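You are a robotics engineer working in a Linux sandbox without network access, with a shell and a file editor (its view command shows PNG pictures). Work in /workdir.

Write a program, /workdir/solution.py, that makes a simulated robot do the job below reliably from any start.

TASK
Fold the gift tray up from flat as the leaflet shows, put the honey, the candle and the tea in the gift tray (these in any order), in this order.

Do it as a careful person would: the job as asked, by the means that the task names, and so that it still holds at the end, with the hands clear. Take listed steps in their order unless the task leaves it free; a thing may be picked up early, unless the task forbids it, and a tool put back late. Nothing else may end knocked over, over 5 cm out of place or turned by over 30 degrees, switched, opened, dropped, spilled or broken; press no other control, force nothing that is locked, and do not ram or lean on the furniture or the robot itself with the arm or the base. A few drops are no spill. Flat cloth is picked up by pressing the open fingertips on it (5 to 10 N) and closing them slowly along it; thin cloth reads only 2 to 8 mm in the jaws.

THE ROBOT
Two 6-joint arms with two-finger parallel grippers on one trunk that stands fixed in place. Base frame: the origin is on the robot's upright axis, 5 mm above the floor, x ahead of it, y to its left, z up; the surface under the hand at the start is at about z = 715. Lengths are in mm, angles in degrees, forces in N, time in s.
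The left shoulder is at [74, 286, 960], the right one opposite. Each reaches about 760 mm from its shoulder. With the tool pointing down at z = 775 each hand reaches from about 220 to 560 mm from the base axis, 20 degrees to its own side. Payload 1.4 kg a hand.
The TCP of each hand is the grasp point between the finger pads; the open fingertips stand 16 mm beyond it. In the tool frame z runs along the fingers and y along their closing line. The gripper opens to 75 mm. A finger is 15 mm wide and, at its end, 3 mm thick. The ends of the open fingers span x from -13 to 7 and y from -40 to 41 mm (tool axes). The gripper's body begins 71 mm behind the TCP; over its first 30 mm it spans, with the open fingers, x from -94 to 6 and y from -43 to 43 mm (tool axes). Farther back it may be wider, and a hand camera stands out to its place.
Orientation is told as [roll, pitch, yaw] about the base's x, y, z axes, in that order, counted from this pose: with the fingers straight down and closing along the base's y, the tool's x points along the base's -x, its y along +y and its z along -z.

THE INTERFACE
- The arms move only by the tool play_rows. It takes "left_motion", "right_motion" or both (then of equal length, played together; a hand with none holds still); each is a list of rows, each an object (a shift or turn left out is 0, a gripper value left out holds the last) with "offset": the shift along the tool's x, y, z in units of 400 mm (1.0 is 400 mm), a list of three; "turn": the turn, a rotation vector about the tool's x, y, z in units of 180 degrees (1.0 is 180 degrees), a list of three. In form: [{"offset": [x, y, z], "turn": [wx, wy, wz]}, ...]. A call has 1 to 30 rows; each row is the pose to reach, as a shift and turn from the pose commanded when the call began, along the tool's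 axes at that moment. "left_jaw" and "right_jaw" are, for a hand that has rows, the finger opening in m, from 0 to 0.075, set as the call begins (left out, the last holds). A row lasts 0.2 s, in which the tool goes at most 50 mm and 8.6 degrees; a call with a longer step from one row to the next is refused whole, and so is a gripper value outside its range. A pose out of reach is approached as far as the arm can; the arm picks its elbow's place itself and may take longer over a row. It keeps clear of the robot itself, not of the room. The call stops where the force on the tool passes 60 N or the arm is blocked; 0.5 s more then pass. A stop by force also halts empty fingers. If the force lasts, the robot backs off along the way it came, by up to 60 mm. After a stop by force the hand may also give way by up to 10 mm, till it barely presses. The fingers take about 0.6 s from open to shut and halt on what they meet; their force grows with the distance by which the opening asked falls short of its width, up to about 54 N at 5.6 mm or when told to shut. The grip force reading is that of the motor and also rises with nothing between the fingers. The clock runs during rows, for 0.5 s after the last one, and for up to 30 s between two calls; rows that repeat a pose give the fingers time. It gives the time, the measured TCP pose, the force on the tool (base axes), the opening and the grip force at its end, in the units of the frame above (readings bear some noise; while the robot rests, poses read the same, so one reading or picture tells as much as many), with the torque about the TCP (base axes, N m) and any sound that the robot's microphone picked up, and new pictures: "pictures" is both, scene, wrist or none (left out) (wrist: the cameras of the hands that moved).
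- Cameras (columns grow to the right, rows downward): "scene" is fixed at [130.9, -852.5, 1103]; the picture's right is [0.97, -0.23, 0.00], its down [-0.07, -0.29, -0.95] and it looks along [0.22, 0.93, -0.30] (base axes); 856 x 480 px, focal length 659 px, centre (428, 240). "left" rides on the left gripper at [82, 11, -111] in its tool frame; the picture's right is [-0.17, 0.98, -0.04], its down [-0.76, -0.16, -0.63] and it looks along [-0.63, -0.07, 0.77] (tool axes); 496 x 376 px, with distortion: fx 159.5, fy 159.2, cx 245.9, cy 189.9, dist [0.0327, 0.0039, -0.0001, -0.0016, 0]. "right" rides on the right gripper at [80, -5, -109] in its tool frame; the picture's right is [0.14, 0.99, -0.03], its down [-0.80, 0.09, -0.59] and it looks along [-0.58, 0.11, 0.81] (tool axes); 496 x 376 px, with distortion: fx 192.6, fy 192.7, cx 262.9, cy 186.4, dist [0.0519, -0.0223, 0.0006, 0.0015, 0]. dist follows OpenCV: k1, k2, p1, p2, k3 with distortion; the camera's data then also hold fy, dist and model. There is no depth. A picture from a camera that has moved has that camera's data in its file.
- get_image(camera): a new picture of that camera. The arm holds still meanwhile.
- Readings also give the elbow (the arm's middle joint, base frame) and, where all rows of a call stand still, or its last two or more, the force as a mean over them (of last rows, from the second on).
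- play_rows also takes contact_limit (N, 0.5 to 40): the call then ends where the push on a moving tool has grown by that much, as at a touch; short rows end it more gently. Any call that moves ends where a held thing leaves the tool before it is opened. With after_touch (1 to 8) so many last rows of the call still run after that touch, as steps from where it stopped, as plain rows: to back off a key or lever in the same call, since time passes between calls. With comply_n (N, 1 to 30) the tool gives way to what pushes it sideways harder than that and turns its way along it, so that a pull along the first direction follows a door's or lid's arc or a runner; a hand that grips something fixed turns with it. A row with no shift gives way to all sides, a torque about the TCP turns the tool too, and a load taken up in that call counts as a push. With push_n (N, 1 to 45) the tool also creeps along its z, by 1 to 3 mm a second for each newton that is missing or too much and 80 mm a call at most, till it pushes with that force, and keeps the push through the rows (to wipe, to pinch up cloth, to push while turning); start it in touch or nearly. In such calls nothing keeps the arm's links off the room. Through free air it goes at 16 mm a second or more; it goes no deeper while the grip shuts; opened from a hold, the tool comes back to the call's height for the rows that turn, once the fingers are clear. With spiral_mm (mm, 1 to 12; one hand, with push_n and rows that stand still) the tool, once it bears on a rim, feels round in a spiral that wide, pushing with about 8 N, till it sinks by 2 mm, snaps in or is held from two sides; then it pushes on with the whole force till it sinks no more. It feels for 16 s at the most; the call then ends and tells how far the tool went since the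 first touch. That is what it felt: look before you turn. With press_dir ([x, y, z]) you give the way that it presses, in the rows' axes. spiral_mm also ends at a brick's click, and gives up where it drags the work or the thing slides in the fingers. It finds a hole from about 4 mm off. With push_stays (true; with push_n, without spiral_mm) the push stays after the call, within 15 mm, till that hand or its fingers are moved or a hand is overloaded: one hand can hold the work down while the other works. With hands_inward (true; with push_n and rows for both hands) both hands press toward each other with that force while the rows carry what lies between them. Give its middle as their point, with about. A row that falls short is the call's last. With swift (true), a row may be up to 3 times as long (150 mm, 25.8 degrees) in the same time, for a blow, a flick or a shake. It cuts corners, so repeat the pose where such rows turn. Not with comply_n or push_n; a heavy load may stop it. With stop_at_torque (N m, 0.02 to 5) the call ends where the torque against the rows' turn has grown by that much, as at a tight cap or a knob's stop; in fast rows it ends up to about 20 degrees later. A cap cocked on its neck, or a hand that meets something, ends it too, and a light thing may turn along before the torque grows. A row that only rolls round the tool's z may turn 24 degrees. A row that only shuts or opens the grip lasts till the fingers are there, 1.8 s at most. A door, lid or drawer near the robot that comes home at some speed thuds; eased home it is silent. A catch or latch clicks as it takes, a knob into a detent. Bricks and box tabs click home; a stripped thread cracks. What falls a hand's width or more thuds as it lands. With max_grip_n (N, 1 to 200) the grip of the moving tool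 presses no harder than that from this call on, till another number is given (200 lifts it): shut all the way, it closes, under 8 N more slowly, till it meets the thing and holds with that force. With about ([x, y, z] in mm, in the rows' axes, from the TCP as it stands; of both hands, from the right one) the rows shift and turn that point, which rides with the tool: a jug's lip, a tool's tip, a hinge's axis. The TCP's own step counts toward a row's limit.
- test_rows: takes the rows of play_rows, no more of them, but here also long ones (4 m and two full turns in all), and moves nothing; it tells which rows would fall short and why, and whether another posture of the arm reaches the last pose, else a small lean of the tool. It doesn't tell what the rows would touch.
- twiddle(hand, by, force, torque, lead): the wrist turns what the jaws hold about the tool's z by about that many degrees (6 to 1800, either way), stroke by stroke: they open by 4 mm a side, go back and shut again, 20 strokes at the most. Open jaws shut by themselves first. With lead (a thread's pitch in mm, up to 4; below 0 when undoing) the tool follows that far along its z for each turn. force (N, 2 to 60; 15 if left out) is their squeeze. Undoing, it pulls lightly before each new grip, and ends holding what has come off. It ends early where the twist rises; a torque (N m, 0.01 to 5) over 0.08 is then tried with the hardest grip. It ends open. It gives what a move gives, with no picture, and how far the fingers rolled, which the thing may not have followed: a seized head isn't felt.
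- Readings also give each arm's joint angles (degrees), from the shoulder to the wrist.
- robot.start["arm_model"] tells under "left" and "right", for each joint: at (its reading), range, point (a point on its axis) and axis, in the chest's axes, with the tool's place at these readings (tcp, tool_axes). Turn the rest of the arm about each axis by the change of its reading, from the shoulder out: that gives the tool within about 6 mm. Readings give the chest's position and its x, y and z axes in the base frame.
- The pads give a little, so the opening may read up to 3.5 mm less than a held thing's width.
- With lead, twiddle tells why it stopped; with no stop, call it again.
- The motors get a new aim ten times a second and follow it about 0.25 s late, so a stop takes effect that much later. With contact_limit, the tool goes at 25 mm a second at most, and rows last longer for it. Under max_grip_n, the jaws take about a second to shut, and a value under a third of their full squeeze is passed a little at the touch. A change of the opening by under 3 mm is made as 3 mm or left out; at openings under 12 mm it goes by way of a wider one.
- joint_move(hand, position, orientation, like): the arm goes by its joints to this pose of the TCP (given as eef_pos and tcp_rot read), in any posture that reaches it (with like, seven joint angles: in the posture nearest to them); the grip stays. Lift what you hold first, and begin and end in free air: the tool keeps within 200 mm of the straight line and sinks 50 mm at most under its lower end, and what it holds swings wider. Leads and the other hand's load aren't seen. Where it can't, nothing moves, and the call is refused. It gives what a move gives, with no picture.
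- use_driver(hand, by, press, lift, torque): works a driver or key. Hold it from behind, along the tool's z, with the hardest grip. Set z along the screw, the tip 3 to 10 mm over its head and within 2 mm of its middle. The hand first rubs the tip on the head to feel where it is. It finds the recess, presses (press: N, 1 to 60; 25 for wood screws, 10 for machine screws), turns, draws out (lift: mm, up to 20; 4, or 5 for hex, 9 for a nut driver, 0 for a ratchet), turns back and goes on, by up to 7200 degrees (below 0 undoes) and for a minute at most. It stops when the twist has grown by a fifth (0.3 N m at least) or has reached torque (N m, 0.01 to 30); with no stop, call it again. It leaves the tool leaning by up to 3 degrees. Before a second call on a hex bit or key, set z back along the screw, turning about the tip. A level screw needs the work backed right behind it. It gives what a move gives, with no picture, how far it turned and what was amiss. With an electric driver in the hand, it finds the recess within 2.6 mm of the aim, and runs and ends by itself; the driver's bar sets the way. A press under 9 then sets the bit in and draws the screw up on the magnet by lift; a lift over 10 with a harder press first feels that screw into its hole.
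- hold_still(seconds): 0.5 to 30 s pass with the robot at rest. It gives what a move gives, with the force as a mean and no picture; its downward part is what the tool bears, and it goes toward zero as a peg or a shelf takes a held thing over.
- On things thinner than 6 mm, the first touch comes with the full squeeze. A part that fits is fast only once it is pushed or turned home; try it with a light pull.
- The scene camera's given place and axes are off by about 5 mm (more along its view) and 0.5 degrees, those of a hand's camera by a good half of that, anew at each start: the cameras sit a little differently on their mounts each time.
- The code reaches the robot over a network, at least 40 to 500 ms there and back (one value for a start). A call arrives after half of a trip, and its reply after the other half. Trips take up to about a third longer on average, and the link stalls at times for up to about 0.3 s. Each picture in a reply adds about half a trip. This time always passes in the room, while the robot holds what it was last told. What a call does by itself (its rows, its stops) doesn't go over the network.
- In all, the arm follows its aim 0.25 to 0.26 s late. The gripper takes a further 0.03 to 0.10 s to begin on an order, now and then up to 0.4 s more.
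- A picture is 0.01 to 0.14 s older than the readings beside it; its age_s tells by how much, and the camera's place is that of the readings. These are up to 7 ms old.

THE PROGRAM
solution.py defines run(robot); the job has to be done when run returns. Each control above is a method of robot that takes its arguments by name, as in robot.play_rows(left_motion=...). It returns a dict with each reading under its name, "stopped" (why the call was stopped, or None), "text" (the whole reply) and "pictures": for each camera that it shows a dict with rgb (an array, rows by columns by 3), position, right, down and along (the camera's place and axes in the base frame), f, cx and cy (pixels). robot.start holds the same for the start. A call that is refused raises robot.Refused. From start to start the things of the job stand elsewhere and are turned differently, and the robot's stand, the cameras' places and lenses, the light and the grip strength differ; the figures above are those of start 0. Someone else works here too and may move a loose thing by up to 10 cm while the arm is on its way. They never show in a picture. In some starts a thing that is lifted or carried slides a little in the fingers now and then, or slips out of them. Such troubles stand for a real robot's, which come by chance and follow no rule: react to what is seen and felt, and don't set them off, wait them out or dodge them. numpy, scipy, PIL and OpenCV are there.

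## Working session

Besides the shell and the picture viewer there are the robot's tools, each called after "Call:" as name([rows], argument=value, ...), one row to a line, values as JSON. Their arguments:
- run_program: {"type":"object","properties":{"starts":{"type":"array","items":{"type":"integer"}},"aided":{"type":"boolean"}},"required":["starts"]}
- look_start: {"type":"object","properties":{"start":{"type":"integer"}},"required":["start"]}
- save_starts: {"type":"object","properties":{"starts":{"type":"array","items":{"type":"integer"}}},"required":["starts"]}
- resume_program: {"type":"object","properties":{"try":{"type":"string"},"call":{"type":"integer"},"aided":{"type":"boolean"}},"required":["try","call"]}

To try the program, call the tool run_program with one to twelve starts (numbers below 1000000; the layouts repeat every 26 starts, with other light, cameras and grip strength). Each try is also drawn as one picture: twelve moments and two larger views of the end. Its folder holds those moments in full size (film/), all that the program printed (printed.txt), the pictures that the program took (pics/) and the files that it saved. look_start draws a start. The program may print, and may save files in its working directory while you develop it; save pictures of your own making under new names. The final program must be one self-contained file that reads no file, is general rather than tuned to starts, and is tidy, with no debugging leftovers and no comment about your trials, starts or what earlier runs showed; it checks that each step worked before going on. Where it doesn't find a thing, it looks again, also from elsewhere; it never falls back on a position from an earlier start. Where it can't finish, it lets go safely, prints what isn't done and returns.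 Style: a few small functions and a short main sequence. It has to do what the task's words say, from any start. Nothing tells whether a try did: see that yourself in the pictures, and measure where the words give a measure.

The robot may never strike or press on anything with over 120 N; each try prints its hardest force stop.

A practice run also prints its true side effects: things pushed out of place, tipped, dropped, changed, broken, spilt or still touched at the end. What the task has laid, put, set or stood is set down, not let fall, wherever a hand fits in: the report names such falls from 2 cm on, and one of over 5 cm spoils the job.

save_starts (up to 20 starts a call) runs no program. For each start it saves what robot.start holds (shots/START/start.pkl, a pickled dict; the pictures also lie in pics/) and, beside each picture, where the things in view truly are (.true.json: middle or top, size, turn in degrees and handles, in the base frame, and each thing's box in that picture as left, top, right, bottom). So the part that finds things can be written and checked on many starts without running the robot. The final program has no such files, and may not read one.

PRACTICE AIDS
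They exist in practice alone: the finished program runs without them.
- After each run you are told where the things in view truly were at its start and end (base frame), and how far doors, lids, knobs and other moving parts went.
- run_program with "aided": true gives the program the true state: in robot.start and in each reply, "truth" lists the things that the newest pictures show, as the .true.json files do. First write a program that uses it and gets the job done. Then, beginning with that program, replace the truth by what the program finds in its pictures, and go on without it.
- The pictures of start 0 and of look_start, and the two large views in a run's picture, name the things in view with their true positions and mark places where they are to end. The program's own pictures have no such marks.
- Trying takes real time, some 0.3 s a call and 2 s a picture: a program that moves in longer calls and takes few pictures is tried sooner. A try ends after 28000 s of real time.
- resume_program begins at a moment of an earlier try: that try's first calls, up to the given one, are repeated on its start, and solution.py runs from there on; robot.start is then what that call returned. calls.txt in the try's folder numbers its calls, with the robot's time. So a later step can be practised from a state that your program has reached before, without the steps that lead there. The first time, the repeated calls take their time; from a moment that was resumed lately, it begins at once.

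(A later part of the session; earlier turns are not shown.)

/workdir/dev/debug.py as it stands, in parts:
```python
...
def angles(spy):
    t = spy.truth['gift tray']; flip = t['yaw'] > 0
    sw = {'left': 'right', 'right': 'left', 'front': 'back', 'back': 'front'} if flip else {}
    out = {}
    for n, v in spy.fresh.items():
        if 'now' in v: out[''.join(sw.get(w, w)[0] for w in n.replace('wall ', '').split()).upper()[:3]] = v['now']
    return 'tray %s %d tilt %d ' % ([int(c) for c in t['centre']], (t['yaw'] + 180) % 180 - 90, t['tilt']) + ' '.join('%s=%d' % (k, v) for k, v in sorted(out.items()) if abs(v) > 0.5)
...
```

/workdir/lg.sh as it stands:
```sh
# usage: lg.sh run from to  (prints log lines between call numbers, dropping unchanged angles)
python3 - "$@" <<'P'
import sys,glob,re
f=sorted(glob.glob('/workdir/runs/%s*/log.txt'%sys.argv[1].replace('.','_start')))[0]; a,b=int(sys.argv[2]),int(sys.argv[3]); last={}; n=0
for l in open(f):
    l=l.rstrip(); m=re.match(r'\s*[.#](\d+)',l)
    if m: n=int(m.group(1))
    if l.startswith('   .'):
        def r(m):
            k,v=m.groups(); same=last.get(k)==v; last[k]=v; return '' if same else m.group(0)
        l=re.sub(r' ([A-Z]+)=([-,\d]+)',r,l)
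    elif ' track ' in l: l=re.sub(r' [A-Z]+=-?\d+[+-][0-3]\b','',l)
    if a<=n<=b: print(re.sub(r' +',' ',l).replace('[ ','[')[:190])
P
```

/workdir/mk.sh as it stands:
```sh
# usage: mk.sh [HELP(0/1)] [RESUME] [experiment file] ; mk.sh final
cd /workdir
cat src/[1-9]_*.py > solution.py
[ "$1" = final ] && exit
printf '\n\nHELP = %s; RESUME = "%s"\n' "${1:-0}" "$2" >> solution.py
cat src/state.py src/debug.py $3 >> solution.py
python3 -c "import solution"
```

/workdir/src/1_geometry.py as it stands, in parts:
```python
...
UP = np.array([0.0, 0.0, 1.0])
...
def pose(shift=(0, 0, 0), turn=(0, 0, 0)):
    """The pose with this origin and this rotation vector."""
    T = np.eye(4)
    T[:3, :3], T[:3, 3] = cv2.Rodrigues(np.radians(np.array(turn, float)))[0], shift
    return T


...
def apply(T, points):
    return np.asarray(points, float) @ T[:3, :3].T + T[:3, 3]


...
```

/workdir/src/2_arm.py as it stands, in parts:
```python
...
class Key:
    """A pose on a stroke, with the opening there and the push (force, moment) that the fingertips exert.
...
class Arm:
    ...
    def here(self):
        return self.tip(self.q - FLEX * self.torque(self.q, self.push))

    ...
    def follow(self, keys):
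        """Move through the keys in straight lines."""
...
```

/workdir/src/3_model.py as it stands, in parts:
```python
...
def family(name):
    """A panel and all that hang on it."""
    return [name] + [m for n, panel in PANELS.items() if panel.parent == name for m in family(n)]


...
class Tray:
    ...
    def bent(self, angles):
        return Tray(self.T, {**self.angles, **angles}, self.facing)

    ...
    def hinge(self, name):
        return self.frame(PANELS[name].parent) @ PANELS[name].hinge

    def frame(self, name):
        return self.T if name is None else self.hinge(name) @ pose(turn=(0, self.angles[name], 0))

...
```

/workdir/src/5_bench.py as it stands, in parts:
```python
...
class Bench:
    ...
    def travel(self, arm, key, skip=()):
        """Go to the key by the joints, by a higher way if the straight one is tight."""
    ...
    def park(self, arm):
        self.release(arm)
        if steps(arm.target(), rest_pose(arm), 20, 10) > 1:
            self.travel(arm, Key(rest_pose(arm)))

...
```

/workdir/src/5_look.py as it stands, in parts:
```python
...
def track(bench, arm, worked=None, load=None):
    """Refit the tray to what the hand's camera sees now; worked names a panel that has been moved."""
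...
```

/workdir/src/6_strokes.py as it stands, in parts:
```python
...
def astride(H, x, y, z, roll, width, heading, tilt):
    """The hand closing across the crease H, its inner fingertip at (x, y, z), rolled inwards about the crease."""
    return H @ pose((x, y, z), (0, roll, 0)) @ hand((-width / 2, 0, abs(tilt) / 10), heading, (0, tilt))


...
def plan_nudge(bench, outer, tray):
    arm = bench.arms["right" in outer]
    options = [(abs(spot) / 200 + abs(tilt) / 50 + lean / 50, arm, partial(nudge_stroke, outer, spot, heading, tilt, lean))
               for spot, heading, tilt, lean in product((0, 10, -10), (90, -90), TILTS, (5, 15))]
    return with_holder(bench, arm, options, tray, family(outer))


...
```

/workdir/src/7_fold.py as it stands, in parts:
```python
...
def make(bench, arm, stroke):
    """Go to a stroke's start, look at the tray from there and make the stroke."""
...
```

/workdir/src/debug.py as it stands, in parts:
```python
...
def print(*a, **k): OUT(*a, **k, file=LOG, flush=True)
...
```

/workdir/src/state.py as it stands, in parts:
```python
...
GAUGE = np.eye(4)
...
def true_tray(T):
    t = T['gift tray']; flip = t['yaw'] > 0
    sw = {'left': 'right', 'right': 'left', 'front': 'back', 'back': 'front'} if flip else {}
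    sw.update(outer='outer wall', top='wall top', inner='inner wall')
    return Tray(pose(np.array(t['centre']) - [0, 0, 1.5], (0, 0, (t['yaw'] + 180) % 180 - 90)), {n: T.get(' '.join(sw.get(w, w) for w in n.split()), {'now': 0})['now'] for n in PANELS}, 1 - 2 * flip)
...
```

```bash
cd /workdir && for r in 049 047 046 045 044 043 042; do for d in runs/${r}_*; do echo $d; grep -A14 "wall_stroke" $d/log.txt | grep -E "PLAN|[FB]W=" | sed -E 's/ +/ /g' | awk '/PLAN/{print; c=0; next}{l[c++]=$0; print}' | grep -E "PLAN|w (5|4|3|2)[0-9]\.[0-9] " | cut -c1-120 | head -14; done; done 2>/dev/null | head -90
```

```text
runs/049_start1
#125 t274 PLAN 1.0 l wall_stroke ['back wall', -70, 90, 0, 40]
 .139 l [79 66 12] err [-1 -4 5] F [ 2 -1 23] w 59.9 g 0.1 (364,-12,-5) FW=78
#147 t315 PLAN 1.0 l wall_stroke ['back wall', -70, 90, 0, 40]
 .161 l [76 71 10] err [-4 1 2] F [ 1 -1 24] w 59.9 g 0.0 (360,-11,-4) FW=78
#169 t356 PLAN 1.0 l wall_stroke ['back wall', -35, 90, 0, 40]
#191 t397 PLAN 1.0 l wall_stroke ['back wall', -35, 90, 0, 40]
#213 t437 PLAN 1.0 l wall_stroke ['back wall', -35, 90, 0, 40]
#235 t478 PLAN 1.0 l wall_stroke ['back wall', -35, 90, 0, 40]
 .249 l [72 35 15] err [-6 0 1] F [ 1 -1 24] w 59.9 g 0.0 (334,-8,-4) FW=78
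#256 t517 PLAN 1.0 l wall_stroke ['back wall', -35, 90, 0, 40]
#278 t557 PLAN 1.0 l wall_stroke ['back wall', 0, 90, 0, 40]
#300 t598 PLAN 1.0 l wall_stroke ['back wall', 0, 90, 0, 40]
#322 t638 PLAN 1.0 l wall_stroke ['back wall', 0, 90, 0, 40]
 .336 l [78 -3 11] err [-2 -3 4] F [ 1 0 24] w 59.9 g 0.0 (302,0,-4) FW=78
runs/047_start1
#125 t274 PLAN 1.0 l wall_stroke ['back wall', -70, 90, 0, 40]
#143 t311 PLAN 1.0 l wall_stroke ['back wall', -70, 90, 0, 40]
#161 t349 PLAN 1.0 l wall_stroke ['back wall', -35, 90, 0, 40]
#179 t386 PLAN 1.0 l wall_stroke ['back wall', -35, 90, 0, 40]
#197 t424 PLAN 1.0 l wall_stroke ['back wall', -35, 90, 0, 40]
#215 t462 PLAN 1.0 l wall_stroke ['back wall', -35, 90, 0, 40]
#232 t498 PLAN 1.0 l wall_stroke ['back wall', -35, 90, 0, 40]
#249 t533 PLAN 0.9 l wall_stroke ['back wall', 0, 90, 0, 40]
#267 t571 PLAN 1.0 l wall_stroke ['back wall', 0, 90, 0, 40]
#283 t606 PLAN 1.0 l wall_stroke ['back wall', 0, 90, 0, 40]
runs/046_start1
#39 t86 PLAN 0.7 r wall_stroke ['front wall', 35, 90, 0, 40]
 .50 r [-85 39 27] err [-10 4 5] F [-2 2 24] w 51.5 g 5.6 (331,7,-37) FW=47
#55 t118 PLAN 1.0 r wall_stroke ['front wall', 35, 90, 0, 40]
 .66 r [-75 44 25] err [-7 9 5] F [-2 -1 22] w 44.2 g 12.6 (349,-4,-39) FW=70
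#71 t154 PLAN 1.0 r wall_stroke ['front wall', 0, 90, 0, 40]
#87 t188 PLAN 1.0 r wall_stroke ['front wall', 0, 90, 0, 30]
 .97 r [-42 11 9] err [ 2 11 6] F [-2 -1 27] w 54.9 g 0.1 (363,-9,-39) FW=84
 .98 r [-37 12 21] err [ 3 12 6] F [-2 -3 25] w 54.0 g 0.1 (363,-9,-39) FW=105
 .99 r [-35 12 18] err [ 1 12 6] F [-3 -1 25] w 43.4 g 0.0 (362,-8,-39) FW=117
 .100 r [-32 12 16] err [-1 12 7] F [-2 0 26] w 32.5 g 0.2 (363,-8,-39) FW=134
 .101 r [-32 12 14] err [-6 13 7] F [-3 1 27] w 22.7 g 7.4 (368,-13,-40) FW=139 LFE=-9 RFE=-9
#125 t273 PLAN 1.0 l wall_stroke ['back wall', -70, 90, 0, 40]
#142 t310 PLAN 1.0 l wall_stroke ['back wall', -70, 90, 0, 40]
#159 t347 PLAN 1.0 l wall_stroke ['back wall', -70, 90, 0, 40]
runs/045_start1
runs/044_start1
runs/043_start1
runs/042_start0
#39 t79 PLAN 1.0 l wall_stroke ['back wall', 0, 90, 0, 40]
#55 t125 PLAN 1.0 l wall_stroke ['back wall', 0, 90, 0, 40]
#57 t129 PLAN 0.1 l wall_stroke ['back wall', 70, 90, 0, 32]
#72 t161 PLAN 0.3 l wall_stroke ['back wall', 70, 90, 0, 32]
#86 t182 PLAN 0.2 l wall_stroke ['back wall', 70, 90, -10, 32]
#100 t212 PLAN 0.3 r wall_stroke ['back wall', 70, 90, 20, 32]
#103 t225 PLAN 0.2 l wall_stroke ['back wall', 70, 90, 20, 32]
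#116 t263 PLAN 0.2 l wall_stroke ['back wall', 70, 90, 20, 32]
#118 t275 PLAN -0.3 l wall_stroke ['back wall', 35, 90, 20, 32]
#118 t275 PLAN -0.3 l wall_stroke ['back wall', 35, 90, 20, 32]
runs/042_start1
#39 t83 PLAN 1.0 r wall_stroke ['front wall', 35, 90, 0, 40]
 .51 r [-63 -10 23] err [ 13 -45 2] F [ 0 5 35] w 49.0 g 17.0 (325,-47,-40) FW=39
#56 t126 PLAN 1.0 r wall_stroke ['front wall', 70, 90, 0, 40]
 .66 r [-59 54 23] err [ 12 -16 2] F [-3 3 35] w 55.2 g 8.8 (326,-54,-43) FW=65
#71 t160 PLAN 1.0 r wall_stroke ['front wall', 35, 90, 0, 40]
 .81 r [-76 34 5] err [ 1 -1 5] F [-1 3 33] w 59.6 g 6.6 (321,-54,-43) FW=43
#87 t195 PLAN 1.0 r wall_stroke ['front wall', 35, 90, 0, 34]
 .97 r [-43 37 11] err [1 2 8] F [-2 2 29] w 54.6 g 0.1 (309,-92,-44) FW=86 LFE=-1 RFE=-1
 .98 r [-19 29 19] err [21 -6 2] F [-2 3 33] w 53.5 g 0.1 (321,-111,-44) FW=106 LFE=-1 RFE=-1
 .99 r [-12 22 16] err [ 22 -13 3] F [-3 4 32] w 42.6 g 0.1 (318,-118,-44) FW=119 LFE=-1
 .100 r [-6 16 13] err [ 24 -19 3] F [-2 4 34] w 31.9 g 1.3 (316,-125,-45) FW=138 LFE=-8 RFE=-8
 .101 r [-5 6 11] err [ 20 -29 4] F [-2 4 33] w 20.7 g 5.2 (315,-139,-46) FW=140 LFE=-12 RFE=-12
#124 t276 PLAN 1.0 r wall_stroke ['back wall', 70, -90, 0, 40]
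#141 t318 PLAN 1.0 r wall_stroke ['back wall', 35, -90, 0, 40]
runs/042_start2
#39 t76 PLAN 1.0 r wall_stroke ['back wall', 0, -90, 0, 40]
#56 t119 PLAN 1.0 r wall_stroke ['back wall', 0, -90, 0, 40]
#72 t151 PLAN 1.0 l wall_stroke ['back wall', 0, 90, 0, 34]
 .83 l [51 -7 8] err [ 7 -7 5] F [ 4 -4 29] w 54.7 g 0.1 (349,-14,-1) BW=88 LBE=-1 RBE=-1
 .84 l [44 -7 20] err [ 5 -7 3] F [ 3 1 34] w 53.4 g 0.1 (349,-14,-1) BW=110 LBE=-1 RBE=-1
 .85 l [39 -7 16] err [ 4 -7 3] F [ 4 3 40] w 41.6 g 0.0 (349,-14,-1) BW=123 LBE=-1 RBE=-1
 .86 l [35 -7 13] err [ 5 -7 3] F [ 3 2 42] w 32.2 g 3.4 (349,-14,-1) BW=139 LBE=-9 RBE=-9
#110 t228 PLAN 1.0 l wall_stroke ['front wall', 35, -90, 0, 32]
#126 t259 PLAN 1.0 l wall_stroke ['front wall', 35, -90, 10, 40]
 .137 l [-68 37 22] err [-1 2 1] F [ 2 -10 26] w 55.0 g 9.8 (372,-10,-1) FW=71 BW=90 LBE=-27 RBE=-27
#142 t291 PLAN 1.0 l wall_stroke ['front wall', 70, -90, 10, 40]
#157 t323 PLAN 1.0 l wall_stroke ['front wall', 35, -90, 0, 28]
 .165 l [-49 34 3] err [-5 -1 0] F [-2 -3 35] w 55.2 g 0.1 (367,-10,0) FW=85 BW=89 LBE=-27 RBE=-27
 .166 l [-45 35 16] err [-5 0 2] F [ 1 -7 29] w 54.5 g 0.1 (367,-10,0) FW=105 BW=89 LBE=-27 RBE=-27
runs/042_start3
#39 t77 PLAN 1.0 l wall_stroke ['back wall', 0, 90, 0, 40]
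#57 t125 PLAN 1.0 l wall_stroke ['back wall', 0, 90, 0, 40]
#71 t156 PLAN 1.0 l wall_stroke ['back wall', 0, 90, 0, 34]
 .80 l [50 -4 8] err [ 6 -4 5] F [ 5 -3 28] w 55.0 g 0.0 (411,82,-1) BW=89
```

```bash
cd /workdir && sh lg.sh 057 333 350 | cut -c1-120; sh lg.sh 057 428 497 | cut -c1-110 | grep -v " 9[0-9]\] \| 8[0-9]\] " | head -70; python3 -c "import mujoco" ; pip list 2>/dev/null | head -30
```

```text
 .333 r [0 -60 4] err [0 2 4] F [-3 -4 38] w 0.0 g 44.0 (370,-13,-4)
 .334 l [0 224 90] err [0 -1 -2] F [-3 0 0] w 0.0 g 41.2 (370,-13,-4)
#335 track (370,-13,-4) d[2.7 0.3 0.2] 2.2 tilt0
 .336 l [1 224 90] err [1 -1 -2] F [-2 0 1] w 0.0 g 41.9 (370,-13,-4)
 .337 l [-4 225 6] err [-4 0 -1] F [0 1 1] w 0.0 g 42.0 (370,-13,-4)
 .338 l [-4 226 5] err [-4 2 -2] F [-3 0 2] w 0.0 g 41.3 (370,-13,-4)
 .339 l [0 224 7] err [0 -1 0] F [-4 1 1] w 0.0 g 41.0 (370,-13,-4)
 .340 l [-1 224 -2] err [-1 0 -2] F [0 1 8] w 0.0 g 41.4 (370,-13,-4)
 .341 l [3 215 -1] err [3 -3 -1] F [-4 10 1] w 0.0 g 41.9 (371,-15,-5)
 .342 l [4 213 15] err [4 -4 0] F [0 6 -1] w 0.0 g 41.3 (372,-16,-5) LO=4 LT=5 LI=4
 .343 l [3 209 29] err [3 -4 1] F [0 7 -1] w 0.0 g 41.8 (372,-16,-5) LO=6 LT=10 LI=9
 .344 l [4 204 39] err [4 -3 -2] F [-1 6 0] w 0.0 g 41.1 (372,-16,-5) LO=8 LT=14 LI=13
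 .345 l [3 197 47] err [3 -2 -5] F [1 6 1] w 0.0 g 41.4 (372,-16,-5) LT=23 LI=14
 .346 l [0 168 59] err [0 -22 -2] F [2 0 -1] w 0.0 g 41.4 (372,-16,-5) LT=15 LI=-1
 .347 l [-1 162 62] err [-1 -17 -7] F [1 0 -1] w 0.0 g 41.7 (372,-16,-5)
 .348 l [1 156 62] err [1 -10 -11] F [0 0 0] w 0.0 g 41.6 (372,-16,-5)
 .349 l [3 165 100] err [3 -4 2] F [-1 0 -1] w 0.0 g 41.9 (372,-16,-5)
 .350 l [2 249 112] err [2 1 1] F [0 -1 -2] w 0.0 g 41.6 (372,-16,-5)
#428 track (374,-15,-6) d[0.9 3.9 0.4] 2.0 tilt0
 .430 r [-4 -224 4] err [-4 1 -3] F [0 0 2] w 0.0 g 43.6 (374,-15,-6)
 .431 r [-4 -225 6] err [-4 0 -1] F [1 0 -2] w 0.0 g 43.6 (374,-15,-6)
 .432 r [1 -225 8] err [1 0 1] F [0 0 -1] w 0.0 g 43.7 (374,-15,-6)
 .433 r [-1 -226 7] err [-1 -1 -1] F [3 1 -2] w 0.0 g 44.0 (374,-15,-6)
 .434 r [1 -226 -4] err [1 -1 -3] F [0 0 2] w 0.0 g 44.3 (374,-15,-6)
 .435 r [2 -214 -4] err [2 4 -3] F [-1 -10 0] w 0.0 g 43.9 (374,-10,-6) RBE=83
 .436 r [2 -211 15] err [2 6 0] F [3 -5 -1] w 0.0 g 44.8 (374,-10,-6) RO=4 RT=5 RI=5
 .437 r [2 -207 28] err [2 6 0] F [1 -5 -1] w 0.0 g 44.3 (374,-10,-6) RO=7 RT=10 RI=9
 .438 r [4 -180 46] err [4 27 5] F [0 0 -2] w 0.0 g 43.7 (374,-10,-6)
 .439 r [6 -173 55] err [7 26 3] F [0 -1 -1] w 0.0 g 43.3 (374,-10,-6)
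 .440 r [5 -167 61] err [5 22 0] F [0 0 -2] w 0.0 g 44.2 (374,-10,-6)
 .441 r [3 -162 63] err [3 16 -5] F [2 0 -2] w 0.0 g 43.8 (374,-10,-6)
 .442 r [4 -157 65] err [4 9 -8] F [-1 -1 -1] w 0.0 g 44.1 (374,-10,-6)
 .444 r [1 -248 113] err [2 0 1] F [0 0 -2] w 0.0 g 44.1 (374,-10,-6)
#445 track (374,-10,-6) d[2.4 0.7 -0.4] 1.9 tilt0
#445 t948 STEP right outer
#445 t948 PLAN 1.0 l hold_stroke [] + 1.0 r nudge_stroke ['right outer', 0, -90, 0, 5]
#447 track (374,-10,-6) d[0.9 2.6 -0.9] 2.0 tilt0
 .449 r [-3 -224 5] err [-3 1 -2] F [1 0 2] w 0.0 g 43.7 (374,-10,-6)
 .450 r [-3 -225 5] err [-2 0 -2] F [1 1 -2] w 0.0 g 43.9 (374,-10,-6)
 .451 r [0 -226 7] err [0 -1 0] F [1 -1 -2] w 0.0 g 43.7 (374,-10,-6)
 .452 r [0 -227 -2] err [0 -2 -2] F [0 1 4] w 0.0 g 44.2 (374,-10,-6)
 .453 r [1 -215 0] err [1 3 1] F [-4 -11 1] w 0.0 g 43.3 (375,-9,-6)
 .454 r [1 -212 17] err [1 4 2] F [2 -5 -1] w 0.0 g 44.3 (375,-8,-6) RO=4 RT=6 RI=5
 .455 r [-1 -184 35] err [-1 29 6] F [1 0 -1] w 0.0 g 44.5 (375,-8,-6)
 .456 r [6 -177 45] err [6 30 4] F [1 0 -1] w 0.0 g 43.3 (375,-8,-6)
 .457 r [6 -173 54] err [6 26 3] F [0 1 -1] w 0.0 g 43.9 (375,-8,-6)
 .458 r [3 -167 60] err [3 22 -1] F [1 0 -1] w 0.0 g 43.8 (375,-8,-6)
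 .459 r [3 -163 65] err [3 15 -3] F [0 0 -2] w 0.0 g 44.0 (375,-8,-6)
 .460 r [5 -156 67] err [5 10 -6] F [1 -2 -2] w 0.0 g 43.5 (375,-8,-6)
 .461 r [2 -167 100] err [2 1 2] F [1 0 -2] w 0.0 g 43.9 (375,-8,-6)
 .462 r [0 -247 114] err [0 1 3] F [0 1 -1] w 0.0 g 43.7 (375,-8,-6)
#463 track (375,-8,-6) d[2.1 1. -1. ] 1.9 tilt0
#463 t979 STEP right outer
#463 t979 PLAN 1.0 l hold_stroke [] + 1.0 r nudge_stroke ['right outer', 0, -90, 0, 5]
#465 track (375,-8,-6) d[0.7 3. -1.1] 2.2 tilt0
 .467 r [-3 -223 6] err [-3 2 -1] F [0 -1 1] w 0.0 g 44.2 (375,-8,-6)
 .468 r [-2 -225 6] err [-2 0 -2] F [-3 0 1] w 0.0 g 43.7 (375,-8,-6)
 .469 r [2 -224 8] err [2 1 1] F [-3 0 1] w 0.0 g 44.2 (375,-8,-6)
 .470 r [0 -226 7] err [0 -1 0] F [1 0 -1] w 0.0 g 43.9 (375,-8,-6)
 .471 r [-2 -226 -2] err [-2 -1 -2] F [1 0 7] w 0.0 g 43.6 (375,-8,-6)
 .472 r [-1 -215 -1] err [-1 3 -1] F [-4 -10 1] w 0.0 g 43.5 (375,-6,-5)
 .473 r [-1 -213 16] err [-1 3 1] F [2 -6 -1] w 0.0 g 43.3 (375,-6,-5) RT=5
 .474 r [-1 -210 27] err [-1 3 -1] F [3 -6 0] w 0.0 g 43.1 (375,-6,-5) RO=6 RT=10 RI=9
 .475 r [2 -177 45] err [2 29 4] F [1 -1 -2] w 0.0 g 43.5 (375,-6,-5)
 .476 r [4 -172 54] err [4 27 3] F [0 0 -1] w 0.0 g 43.8 (375,-6,-5)
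 .477 r [1 -166 60] err [1 23 -1] F [1 0 -1] w 0.0 g 44.0 (375,-6,-5)
 .478 r [1 -162 64] err [1 17 -5] F [1 -1 -2] w 0.0 g 44.0 (375,-6,-5)
 .479 r [3 -156 65] err [3 10 -8] F [0 0 -2] w 0.0 g 43.5 (375,-6,-5)
 .480 r [1 -166 101] err [1 3 3] F [0 1 -1] w 0.0 g 43.7 (375,-6,-5)
 .481 r [0 -250 111] err [0 -2 0] F [1 0 -1] w 0.0 g 43.7 (375,-6,-5)
#482 track (375,-6,-5) d[1.9 1. -0.9] 1.1 tilt0
#482 t1012 STEP right outer
#482 t1012 PLAN 1.0 l hold_stroke [] + 1.0 r nudge_stroke ['right outer', 0, -90, 0, 5]
#484 track (375,-6,-5) d[1.1 2.7 -0.6] 1.1 tilt0
 .486 r [-4 -224 6] err [-4 1 -1] F [0 -1 2] w 0.0 g 43.6 (375,-6,-5)
 .487 r [-2 -225 7] err [-2 0 -1] F [-3 0 1] w 0.0 g 44.0 (375,-6,-5)
 .488 r [1 -225 8] err [1 0 1] F [-3 -1 1] w 0.0 g 43.8 (375,-6,-5) LI=87
 .489 r [0 -226 -3] err [0 -1 -2] F [0 0 10] w 0.0 g 43.8 (375,-6,-5)
 .490 r [-1 -216 -3] err [-1 2 -3] F [-3 -12 1] w 0.0 g 43.9 (375,-5,-6)
 .491 r [-2 -214 14] err [-2 3 -1] F [2 -6 -2] w 0.0 g 44.2 (375,-4,-6) RO=4 RT=5 RI=4
 .492 r [-2 -210 26] err [-2 3 -3] F [3 -6 -1] w 0.0 g 43.6 (375,-4,-6) RO=6 RT=9 RI=8
 .493 r [-1 -204 38] err [-1 3 -3] F [-1 -6 0] w 0.0 g 44.2 (375,-4,-6) RO=9 RT=14 RI=13
 .494 r [-1 -195 48] err [-1 4 -4] F [0 -5 0] w 0.0 g 43.7 (375,-4,-6) RO=8 RT=28 RI=14
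 .495 r [-1 -178 56] err [-1 12 -5] F [1 -2 1] w 0.0 g 44.5 (375,-4,-6) RO=6 RT=51 RI=13
 .496 r [-1 -172 60] err [-1 6 -8] F [1 -3 0] w 0.0 g 44.0 (375,-4,-6) RO=8 RT=54
 .497 r [0 -165 61] err [0 1 -12] F [1 -3 0] w 0.0 g 43.6 (375,-4,-6) RO=11 RT=59 RI=12
```

```bash
cd /workdir && cat > exp.py <<'E'

def probe(b, arm, outer, heading, lean, width, force, down=2):
    tray = b.tray
    H, flat = tray.hinge(outer), tray.bent(dict.fromkeys(family(outer), 0))
    def at(a, off=0, z=0):
        E = flat.bent(dict(zip(family(outer), a * np.array([0.27, 0.38, 0.35])))).frame(family(outer)[-1])
        edge = apply(inv(H) @ E, (-52.2 - off, 0, 0))
        return astride(H, edge[0], 0, edge[2] + z, -lean, -width if width else 5, heading, 0)
    def tell():
        t = true_tray(b.robot.truth); e = apply(inv(t.T) @ t.frame(family(outer)[-1]), (-52.2, 0, -1.5)); p = (inv(GAUGE @ t.T) @ arm.here())[:3, 3]
        print('P t%.1f' % b.robot.time, 'edge', e[1:], 'tip-edge', (p - e)[1:], 'F', np.array(arm.reply[arm.name + '_force'])[1:], [t.angles[n] for n in family(outer)])
    print('P TRIAL', lean, width, force)
    arm.follow([Key(at(0, 7, 45), width), Key(at(0, 7, 6), width, exact=True), Key(at(0, 7, -2), width, push=-3 * UP, speed=25)]); tell()
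    arm.follow([Key(at(0, 0, -2), width, push=H[:3, :3] @ (force + 2, 0, -down), rest=2)]); tell()
    for a in (12, 12, 12, 22, 22, 22):
        arm.follow([Key(at(a), width, push=(H @ pose(turn=(0, a, 0)))[:3, :3] @ (force, 0, 0.8))]); tell()
        if true_tray(b.robot.truth).angles[outer] < 1: break
    arm.follow([Key(at(0, 30, 45), width), Key(at(0, 7, 90), width, rest=3)]); track(b, arm)

def experiment(b):
    outer = 'right outer'
    plan = plan_nudge(b, outer, b.tray); arm = plan[1][1]
    b.park(arm); make(b, plan[0][1], plan[0][2]); b.travel(arm, plan[1][2](b.tray)[0]); track(b, arm)
    for lean, width, force in [(5, 0, 8), (-5, 0, 8), (20, 0, 8), (8, 40, 8), (5, 0, 12)]:
        probe(b, arm, outer, -90, lean, width, force)
E
sh mk.sh 1 057_start1/s320 exp.py
```

```text
(no output)
```

Call:
resume_program(try="057_start1", call=320, aided=true)

```text
start 1: the program ran to its end; ended at 869 s after 89 calls; force stops 0; side effects: gift is still touched; picture: runs/059_start1/film.png
truly, at the start (base frame, mm): gift tray middle [331.0, 6.0, 728.0], turned -126.0 degrees; honey middle [536.0, 274.0, 757.0], turned 123.0 degrees; gift tray inside top [334.0, 3.0, 729.0], turned -126.0 degrees; candle middle [203.0, -351.0, 762.0], turned 82.0 degrees; tea middle [441.0, -353.0, 762.0], turned 138.0 degrees; gift tray right back ear middle [328.0, -153.0, 728.0], turned to 0.0 degrees (shut 90.0, open 0.0); gift tray front wall middle [256.0, 61.0, 728.0], turned to 0.0 degrees (shut 90.0, open 0.0); gift tray right front ear middle [180.0, -44.0, 728.0], turned to 0.0 degrees (shut 90.0, open 0.0); gift tray right outer wall middle [254.0, -99.0, 728.0], turned to 0.0 degrees (shut 90.0, open 0.0); gift tray left front ear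 middle [333.0, 164.0, 728.0], turned to 0.0 degrees (shut 90.0, open 0.0); gift tray left outer wall middle [408.0, 110.0, 728.0], turned to 0.0 degrees (shut 90.0, open 0.0); gift tray back wall middle [406.0, -50.0, 728.0], turned to 0.0 degrees (shut 90.0, open 0.0); gift tray right wall top middle [236.0, -123.0, 728.0], turned to 0.0 degrees (shut 90.0, open 0.0); gift tray right inner wall middle [219.0, -147.0, 728.0], turned to 0.0 degrees (shut 90.0, open 0.0); gift tray left wall top middle [425.0, 134.0, 728.0], turned to 0.0 degrees (shut 90.0, open 0.0); gift tray left back ear middle [481.0, 56.0, 728.0], turned to 0.0 degrees (shut 90.0, open 0.0)
truly, at the end (base frame, mm): gift tray middle [371.0, 0.0, 728.0], turned -95.0 degrees; honey middle [536.0, 274.0, 757.0], turned 123.0 degrees; gift tray inside top [375.0, 0.0, 729.0], turned -95.0 degrees; candle middle [203.0, -351.0, 762.0], turned 82.0 degrees; tea middle [441.0, -353.0, 762.0], turned 138.0 degrees; gift tray left front ear middle [342.0, 106.0, 754.0], turned to 83.5 degrees (shut 90.0, open 0.0); gift tray left back ear middle [420.0, 100.0, 756.0], turned to 82.3 degrees (shut 90.0, open 0.0); gift tray left outer wall middle [382.0, 130.0, 728.0], turned to 0.1 degrees (shut 90.0, open 0.0); gift tray back wall middle [440.0, -6.0, 754.0], turned to 82.7 degrees (shut 90.0, open 0.0); gift tray front wall middle [304.0, 6.0, 754.0], turned to 88.3 degrees (shut 90.0, open 0.0); gift tray left wall top middle [384.0, 159.0, 728.0], turned to 0.0 degrees (shut 90.0, open 0.0); gift tray right inner wall middle [354.0, -189.0, 728.0], turned to -0.4 degrees (shut 90.0, open 0.0); gift tray left inner wall middle [387.0, 189.0, 728.0], turned to -0.0 degrees (shut 90.0, open 0.0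); gift tray right wall top middle [357.0, -159.0, 728.0], turned to -0.5 degrees (shut 90.0, open 0.0); gift tray right outer wall middle [360.0, -130.0, 728.0], turned to 0.8 degrees (shut 90.0, open 0.0); gift tray right back ear middle [402.0, -106.0, 756.0], turned to 83.9 degrees (shut 90.0, open 0.0)
truly, parts that move: gift tray right back ear turns from 90 (shut) to 0 (open) degrees: 0 at the start, 0 to 84.1 on the way, 83.9 at the end; gift tray front wall turns from 90 (shut) to 0 (open) degrees: 0 at the start, 0 to 88.3 on the way, 88.3 at the end; gift tray right front ear turns from 90 (shut) to 0 (open) degrees: 0 at the start, 0 to 85.2 on the way, 85.1 at the end; gift tray right outer wall turns from 90 (shut) to 0 (open) degrees: 0 at the start, 0 to 5.8 on the way, 0.8 at the end; gift tray left front ear turns from 90 (shut) to 0 (open) degrees: 0 at the start, 0 to 83.7 on the way, 83.5 at the end; gift tray left outer wall turns from 90 (shut) to 0 (open) degrees: 0 at the start, 0 to 0.1 on the way, 0.1 at the end; gift tray back wall turns from 90 (shut) to 0 (open) degrees: 0 at the start, 0 to 82.7 on the way, 82.7 at the end; gift tray right wall top turns from 90 (shut) to 0 (open) degrees: 0 at the start, -0.5 to 12.2 on the way, -0.5 at the end
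END calls 409 time 868.1 cpu 4
```

```bash
cd /workdir && grep -E "^P|Error|BAD" runs/059*/log.txt | sed -E 's/ +/ /g'
```

```text
P TRIAL 5 0 8
P t759.4 edge [-215.4 0.2] tip-edge [-5.8 -3.4] F [-0.3 6.5] [0.1, -0.0, -0.0]
P t760.9 edge [-215.4 0. ] tip-edge [ 0.8 -3.7] F [-9.7 0.9] [0.0, -0.0, 0.0]
P t762.5 edge [-213.9 18.2] tip-edge [ 2. -4.3] F [-7.2 -2. ] [4.5, 5.1, 4.7]
P t763.8 edge [-213.9 18.2] tip-edge [ 2. -4.3] F [-6.6 -1. ] [4.5, 5.1, 4.7]
P t765.1 edge [-213.9 18.2] tip-edge [ 2. -4.3] F [-7.6 -0.2] [4.5, 5.1, 4.7]
P t766.6 edge [-210.8 29. ] tip-edge [ 2. -4.1] F [-7.2 -0.3] [5.8, 9.6, 9.1]
P t767.9 edge [-210.8 29. ] tip-edge [ 2. -4.1] F [-8.3 -0.6] [5.8, 9.6, 9.1]
P t769.2 edge [-210.8 29. ] tip-edge [ 2. -4.1] F [-7.5 -0.7] [5.8, 9.6, 9.1]
P TRIAL -5 0 8
P t782.8 edge [-215.4 0.6] tip-edge [-6.6 -3.5] F [0. 9.8] [0.3, -0.1, 0.1]
P t784.4 edge [-215.4 0.6] tip-edge [ 0.4 -4.3] F [-11.6 1.1] [0.2, 0.0, 0.2]
P t785.9 edge [-213.7 18.6] tip-edge [ 0.7 -5. ] F [-6.9 -1.3] [3.5, 6.2, 6.0]
P t787.2 edge [-213.7 18.6] tip-edge [ 0.6 -5. ] F [-7. -1.9] [3.5, 6.2, 6.0]
P t788.5 edge [-213.7 18.6] tip-edge [ 0.6 -5. ] F [-6.3 -0.8] [3.5, 6.2, 6.0]
P t790.0 edge [-210.2 30.3] tip-edge [ 0.6 -4.9] F [-7.2 0.9] [5.6, 10.6, 10.0]
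P t791.4 edge [-210.2 30.3] tip-edge [ 0.7 -4.8] F [-8.1 -0.7] [5.6, 10.6, 10.0]
P t792.7 edge [-210.1 30.4] tip-edge [ 0.6 -4.9] F [-7.7 0.6] [5.6, 10.6, 10.1]
P TRIAL 20 0 8
P t808.4 edge [-215.4 0.1] tip-edge [-6.9 -3.4] F [0.2 6.6] [0.1, -0.1, 0.0]
P t809.9 edge [-215.4 -0.1] tip-edge [ 1.7 -3.4] F [-11.7 5.4] [0.0, -0.1, 0.0]
P t811.4 edge [-213.6 19.4] tip-edge [ 2.2 -4. ] F [-6.5 -1.1] [4.5, 5.7, 5.3]
P t812.7 edge [-213.6 19.4] tip-edge [ 2.2 -4. ] F [-7. -0.8] [4.5, 5.7, 5.3]
P t814.0 edge [-213.6 19.5] tip-edge [ 2.1 -4.1] F [-6.9 -0.4] [4.5, 5.8, 5.3]
P t815.5 edge [-215.4 -0. ] tip-edge [31.3 33.7] F [-0.5 -1.5] [0.0, -0.1, 0.1]
P TRIAL 8 40 8
P t830.4 edge [-215.4 -0. ] tip-edge [12.9 -0.5] F [0.5 9. ] [0.0, -0.1, 0.1]
P t831.9 edge [-215.4 0.8] tip-edge [23.8 -0.8] F [-10.8 0.5] [0.4, -0.1, 0.1]
P t833.4 edge [-213.5 19.2] tip-edge [23.8 -1. ] F [-8. -0.9] [3.4, 6.7, 6.3]
P t834.7 edge [-213.5 19.2] tip-edge [23.8 -1. ] F [-8.2 -1.4] [3.4, 6.7, 6.3]
P t836.0 edge [-213.5 19.3] tip-edge [23.8 -1.2] F [-8.1 -0.8] [3.5, 6.7, 6.3]
P t837.5 edge [-211. 28.4] tip-edge [23.8 -1.2] F [-7.7 -0.8] [5.6, 9.5, 9.0]
P t838.9 edge [-211. 28.4] tip-edge [23.7 -1.2] F [-7.7 0.6] [5.6, 9.5, 9.0]
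P t840.2 edge [-211. 28.4] tip-edge [23.7 -1.2] F [-6.9 -0.3] [5.6, 9.5, 9.0]
P TRIAL 5 0 12
P t853.9 edge [-215.4 0.1] tip-edge [-6.5 -3.5] F [-0.1 6.2] [0.1, -0.1, 0.0]
P t855.4 edge [-215.4 1. ] tip-edge [ 0.6 -4. ] F [-10.9 -0.1] [0.1, 0.4, 0.4]
P t856.9 edge [-213. 20.2] tip-edge [ 0.8 -4.5] F [-8.8 -0.8] [2.4, 8.3, 7.9]
P t858.2 edge [-213. 20.2] tip-edge [ 0.8 -4.5] F [-9.3 -0.9] [2.4, 8.3, 7.9]
P t859.5 edge [-213. 20.2] tip-edge [ 0.8 -4.5] F [-9.2 -0.6] [2.4, 8.3, 7.9]
P t861.1 edge [-209.8 29.5] tip-edge [ 1.2 -4. ] F [-8.7 -0.2] [3.5, 12.2, 11.9]
P t862.4 edge [-209.8 29.5] tip-edge [ 1.2 -4.1] F [-9. 1.2] [3.5, 12.2, 11.9]
P t863.7 edge [-209.8 29.5] tip-edge [ 1.2 -4.1] F [-9.2 -0.2] [3.5, 12.2, 11.9]
```

```bash
cd /workdir && cat > exp.py <<'E'

def probe(b, arm, outer, heading, roll, rate, width, force, down=2):
    tray = b.tray
    H, flat = tray.hinge(outer), tray.bent(dict.fromkeys(family(outer), 0))
    def at(a, off=0, z=0):
        E = flat.bent(dict(zip(family(outer), a * np.array([0.23, 0.39, 0.38])))).frame(family(outer)[-1])
        edge = apply(inv(H) @ E, (-52.2 - off, 0, 0))
        return astride(H, edge[0], 0, edge[2] + z, roll + rate * a, -width if width else 5, heading, 0)
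    def tell():
        t = true_tray(b.robot.truth); e = apply(inv(t.T) @ t.frame(family(outer)[-1]), (-52.2, 0, -1.5)); p = (inv(GAUGE @ t.T) @ arm.here())[:3, 3]
        return ' | %.1f %s F%s' % (e[2], (p - e)[1:], np.round(arm.reply[arm.name + '_force'])[1:].astype(int))
    s = 'P %s %s' % (arm.name[0], (roll, rate, width, force, down))
    arm.follow([Key(at(0, 7, 45), width, rest=0), Key(at(0, 7, 6), width), Key(at(0, 7, -2), width, push=-3 * UP, speed=25)]); s += tell()
    arm.follow([Key(at(0, 0, -2), width, push=H[:3, :3] @ (force + 2, 0, -down), rest=2)]); s += tell()
    for a in (12, 23, 33):
        arm.follow([Key(at(a), width, push=(H @ pose(turn=(0, a, 0)))[:3, :3] @ (force, 0, 0.8))]); s += tell()
        if true_tray(b.robot.truth).angles[outer] < 1: s += ' LOST'; break
    print(s, [true_tray(b.robot.truth).angles[n] for n in family(outer)])
    arm.follow([Key(at(0, 30, 45), width), Key(at(0, 7, 90), width, rest=3)]); track(b, arm)

def experiment(b):
  for outer, heading in (('right outer', -90), ('left outer', 90)):
    plan = plan_nudge(b, outer, b.tray); arm = plan[1][1]
    b.park(arm); make(b, plan[0][1], plan[0][2]); b.travel(arm, plan[1][2](b.tray)[0]); track(b, arm)
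    for down in (0, 3, 6):
      for v in [(-5, -0.2, 0, 8), (5, 0.5, 0, 8), (8, 0, 0, 8)]:
        probe(b, arm, outer, heading, *v, down)
E
sh mk.sh 1 057_start1/s320 exp.py
```

```text
(no output)
```

Call:
resume_program(try="057_start1", call=320, aided=true)

```text
start 1: the program ran to its end; ended at 1048 s after 181 calls; force stops 0; side effects: gift is still touched; picture: runs/060_start1/film.png
truly, at the start (base frame, mm): gift tray middle [331.0, 6.0, 728.0], turned -126.0 degrees; honey middle [536.0, 274.0, 757.0], turned 123.0 degrees; gift tray inside top [334.0, 3.0, 729.0], turned -126.0 degrees; candle middle [203.0, -351.0, 762.0], turned 82.0 degrees; tea middle [441.0, -353.0, 762.0], turned 138.0 degrees; gift tray right back ear middle [328.0, -153.0, 728.0], turned to 0.0 degrees (shut 90.0, open 0.0); gift tray front wall middle [256.0, 61.0, 728.0], turned to 0.0 degrees (shut 90.0, open 0.0); gift tray right front ear middle [180.0, -44.0, 728.0], turned to 0.0 degrees (shut 90.0, open 0.0); gift tray right outer wall middle [254.0, -99.0, 728.0], turned to 0.0 degrees (shut 90.0, open 0.0); gift tray left front ear middle [333.0, 164.0, 728.0], turned to 0.0 degrees (shut 90.0, open 0.0); gift tray left outer wall middle [408.0, 110.0, 728.0], turned to 0.0 degrees (shut 90.0, open 0.0); gift tray back wall middle [406.0, -50.0, 728.0], turned to 0.0 degrees (shut 90.0, open 0.0); gift tray right wall top middle [236.0, -123.0, 728.0], turned to 0.0 degrees (shut 90.0, open 0.0); gift tray right inner wall middle [219.0, -147.0, 728.0], turned to 0.0 degrees (shut 90.0, open 0.0); gift tray left wall top middle [425.0, 134.0, 728.0], turned to 0.0 degrees (shut 90.0, open 0.0); gift tray left back ear middle [481.0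, 56.0, 728.0], turned to 0.0 degrees (shut 90.0, open 0.0)
truly, at the end (base frame, mm): gift tray middle [371.0, -5.0, 728.0], turned -96.0 degrees; honey middle [536.0, 274.0, 757.0], turned 123.0 degrees; gift tray inside top [375.0, -6.0, 729.0], turned -96.0 degrees; candle middle [203.0, -351.0, 762.0], turned 82.0 degrees; tea middle [441.0, -353.0, 762.0], turned 138.0 degrees; gift tray right front ear middle [323.0, -103.0, 754.0], turned to 85.0 degrees (shut 90.0, open 0.0); gift tray right back ear middle [401.0, -112.0, 756.0], turned to 83.9 degrees (shut 90.0, open 0.0); gift tray right outer wall middle [358.0, -134.0, 728.0], turned to 0.1 degrees (shut 90.0, open 0.0); gift tray front wall middle [304.0, 2.0, 754.0], turned to 88.2 degrees (shut 90.0, open 0.0); gift tray back wall middle [441.0, -12.0, 754.0], turned to 82.7 degrees (shut 90.0, open 0.0); gift tray right wall top middle [355.0, -164.0, 728.0], turned to 3.9 degrees (shut 90.0, open 0.0); gift tray left inner wall middle [391.0, 183.0, 732.0], turned to 0.6 degrees (shut 90.0, open 0.0); gift tray left wall top middle [388.0, 154.0, 728.0], turned to 7.1 degrees (shut 90.0, open 0.0); gift tray right inner wall middle [352.0, -193.0, 730.0], turned to -0.0 degrees (shut 90.0, open 0.0); gift tray left outer wall middle [385.0, 124.0, 728.0], turned to -0.0 degrees (shut 90.0, open 0.0); gift tray left back ear middle [422.0, 94.0, 756.0], turned to 82.3 degrees (shut 90.0, open 0.0)
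truly, parts that move: gift tray right back ear turns from 90 (shut) to 0 (open) degrees: 0 at the start, 0 to 84.1 on the way, 83.9 at the end; gift tray front wall turns from 90 (shut) to 0 (open) degrees: 0 at the start, 0 to 88.3 on the way, 88.2 at the end; gift tray right front ear turns from 90 (shut) to 0 (open) degrees: 0 at the start, 0 to 85.2 on the way, 85 at the end; gift tray right outer wall turns from 90 (shut) to 0 (open) degrees: 0 at the start, 0 to 7.9 on the way, 0.1 at the end; gift tray left front ear turns from 90 (shut) to 0 (open) degrees: 0 at the start, 0 to 83.7 on the way, 83.5 at the end; gift tray left outer wall turns from 90 (shut) to 0 (open) degrees: 0 at the start, 0 to 7.7 on the way, -0 at the end; gift tray back wall turns from 90 (shut) to 0 (open) degrees: 0 at the start, 0 to 82.7 on the way, 82.7 at the end; gift tray right wall top turns from 90 (shut) to 0 (open) degrees: 0 at the start, -0.2 to 18.3 on the way, 3.9 at the end
END calls 501 time 1047.0 cpu 13
```

```bash
cd /workdir && grep -E "^P|Error|BAD" runs/060*/log.txt | sed -E 's/ +/ /g; s/\[ /[/g'
```

```text
P r (-5, -0.2, 0, 8, 0) | 0.2 [-4.9 -3.6] F[-1 5] | 0.7 [0.6 -3.8] F[-11 -1] | 20.6 [1.4 -4.2] F[-6 -1] | 0.1 [27.5 30.4] F[0 -2] LOST [0.2, -0.2, -0.1]
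P r (5, 0.5, 0, 8, 0) | 0.1 [-5.2 -3.1] F[0 6] | 1.3 [0.7 -4.1] F[-12 0] | 17.8 [0.8 -4.2] F[-7 0] | 30.2 [1.2 -3.6] F[-8 2] | 38.1 [1.3 -3.3] F[-8 2] [5.6, 15.3, 14.5]
P r (8, 0, 0, 8, 0) | -0.0 [-5. -2.7] F[-1 6] | 1.8 [0.5 -4.1] F[-11 0] | 18.1 [1.8 -4. ] F[-7 -1] | 29.1 [2. -4.] F[-8 0] | 38.2 [2.2 -3.9] F[-8 0] [6.5, 14.9, 12.9]
P r (-5, -0.2, 0, 8, 3) | 1.0 [-7.7 -4.1] F[-1 8] | 0.8 [1.7 -4.5] F[-11 2] | 18.1 [0.7 -5.5] F[-6 -1] | 29.8 [0.8 -5.1] F[-6 0] | 39.5 [0.9 -5.2] F[-5 0] [7.9, 14.5, 11.8]
P r (5, 0.5, 0, 8, 3) | 1.2 [-4.9 -3.9] F[0 7] | 1.2 [0.2 -4.6] F[-12 3] | 18.6 [0.7 -5.3] F[-8 -1] LOST [-0.0, 10.7, 8.6]
P r (8, 0, 0, 8, 3) | 3.1 [-4.7 -5.8] F[-1 7] | 3.0 [-0.5 -6.6] F[-12 4] | 21.1 [0.7 -7.2] F[-7 -2] | 31.5 [0.4 -7. ] F[-8 -1] | 41.0 [0.5 -6.9] F[-8 0] [7.4, 16.1, 13.1]
P r (-5, -0.2, 0, 8, 6) | 2.3 [-6. -5.8] F[0 7] | 2.3 [1.5 -5.4] F[-13 9] | 15.5 [1.1 -6.6] F[-6 -1] | 27.4 [1.2 -6.5] F[-6 -1] | 37.5 [1.3 -6.6] F[-5 0] [6.5, 15.2, 11.7]
P r (5, 0.5, 0, 8, 6) | 2.6 [-6. -5.6] F[1 6] | 2.6 [0.6 -5.5] F[-13 7] | 19.7 [0.7 -6.4] F[-9 -1] LOST [-0.0, 11.7, 8.7]
P r (8, 0, 0, 8, 6) | 3.6 [-4.3 -6.4] F[0 7] | 3.6 [0.4 -6.3] F[-14 6] | 21.3 [0.7 -7.7] F[-8 -2] | 32.1 [0.8 -7.4] F[-8 0] | 41.7 [0.8 -7.3] F[-7 1] [6.2, 18.3, 14.4]
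P l (-5, -0.2, 0, 8, 0) | 0.2 [8.6 -1.9] F[2 7] | 0.0 [1.1 -1.8] F[12 2] | 15.2 [1. -1.6] F[7 -1] | 26.4 [0.5 -1.8] F[7 -1] | 33.2 [0.6 -1.7] F[5 -1] [7.0, 10.8, 10.1]
P l (5, 0.5, 0, 8, 0) | 0.8 [10.1 -2.7] F[1 7] | 1.5 [2.2 -2.6] F[11 -1] | 16.7 [1.4 -2.1] F[9 -1] LOST [0.4, 8.3, 8.3]
P l (8, 0, 0, 8, 0) | 0.6 [9. -2.4] F[0 6] | 1.9 [2.2 -2.4] F[12 0] | 18.6 [1.3 -2.4] F[8 -1] | 28.2 [1. -2.1] F[8 -1] | 37.1 [1. -2.2] F[7 1] [7.1, 13.0, 12.3]
P l (-5, -0.2, 0, 8, 3) | 0.1 [10.8 -2.1] F[0 9] | -0.1 [1.8 -1.6] F[11 4] | 15.6 [1.5 -1.7] F[6 -2] | 27.0 [1.4 -1.6] F[6 0] | 35.2 [1.2 -1.5] F[6 0] [7.7, 11.2, 10.5]
P l (5, 0.5, 0, 8, 3) | 0.4 [9.1 -2.5] F[1 8] | 0.2 [1.4 -1.9] F[13 2] | 17.9 [1.1 -1.8] F[8 -1] | 30.4 [1.1 -2.6] F[10 4] | 39.4 [1. -2.4] F[9 3] [4.1, 19.4, 15.0]
P l (8, 0, 0, 8, 3) | 4.4 [9.7 -6. ] F[0 5] | 5.0 [3.1 -5.8] F[11 2] | 21.7 [2.9 -5.9] F[8 -1] | 31.8 [2.6 -6. ] F[6 -1] | 42.5 [2.7 -6.1] F[7 1] [5.6, 21.1, 13.8]
P l (-5, -0.2, 0, 8, 6) | 6.7 [12.8 -8.4] F[1 8] | 6.6 [1.9 -8.1] F[11 7] | 25.8 [2.3 -8.5] F[6 0] | 36.4 [2.3 -8.3] F[6 0] | 44.6 [2.1 -8.3] F[5 0] [7.3, 21.0, 12.7]
P l (5, 0.5, 0, 8, 6) | 6.8 [8.3 -8.4] F[0 6] | 6.9 [2.9 -8.2] F[13 8] | 25.1 [4.2 -8.4] F[8 0] LOST [-0.0, 17.1, 9.0]
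P l (8, 0, 0, 8, 6) | 8.2 [7.4 -9.8] F[0 6] | 8.1 [3.7 -9.4] F[13 6] | 26.4 [3.9 -9.9] F[7 0] LOST [0.6, 17.2, 9.0]
```

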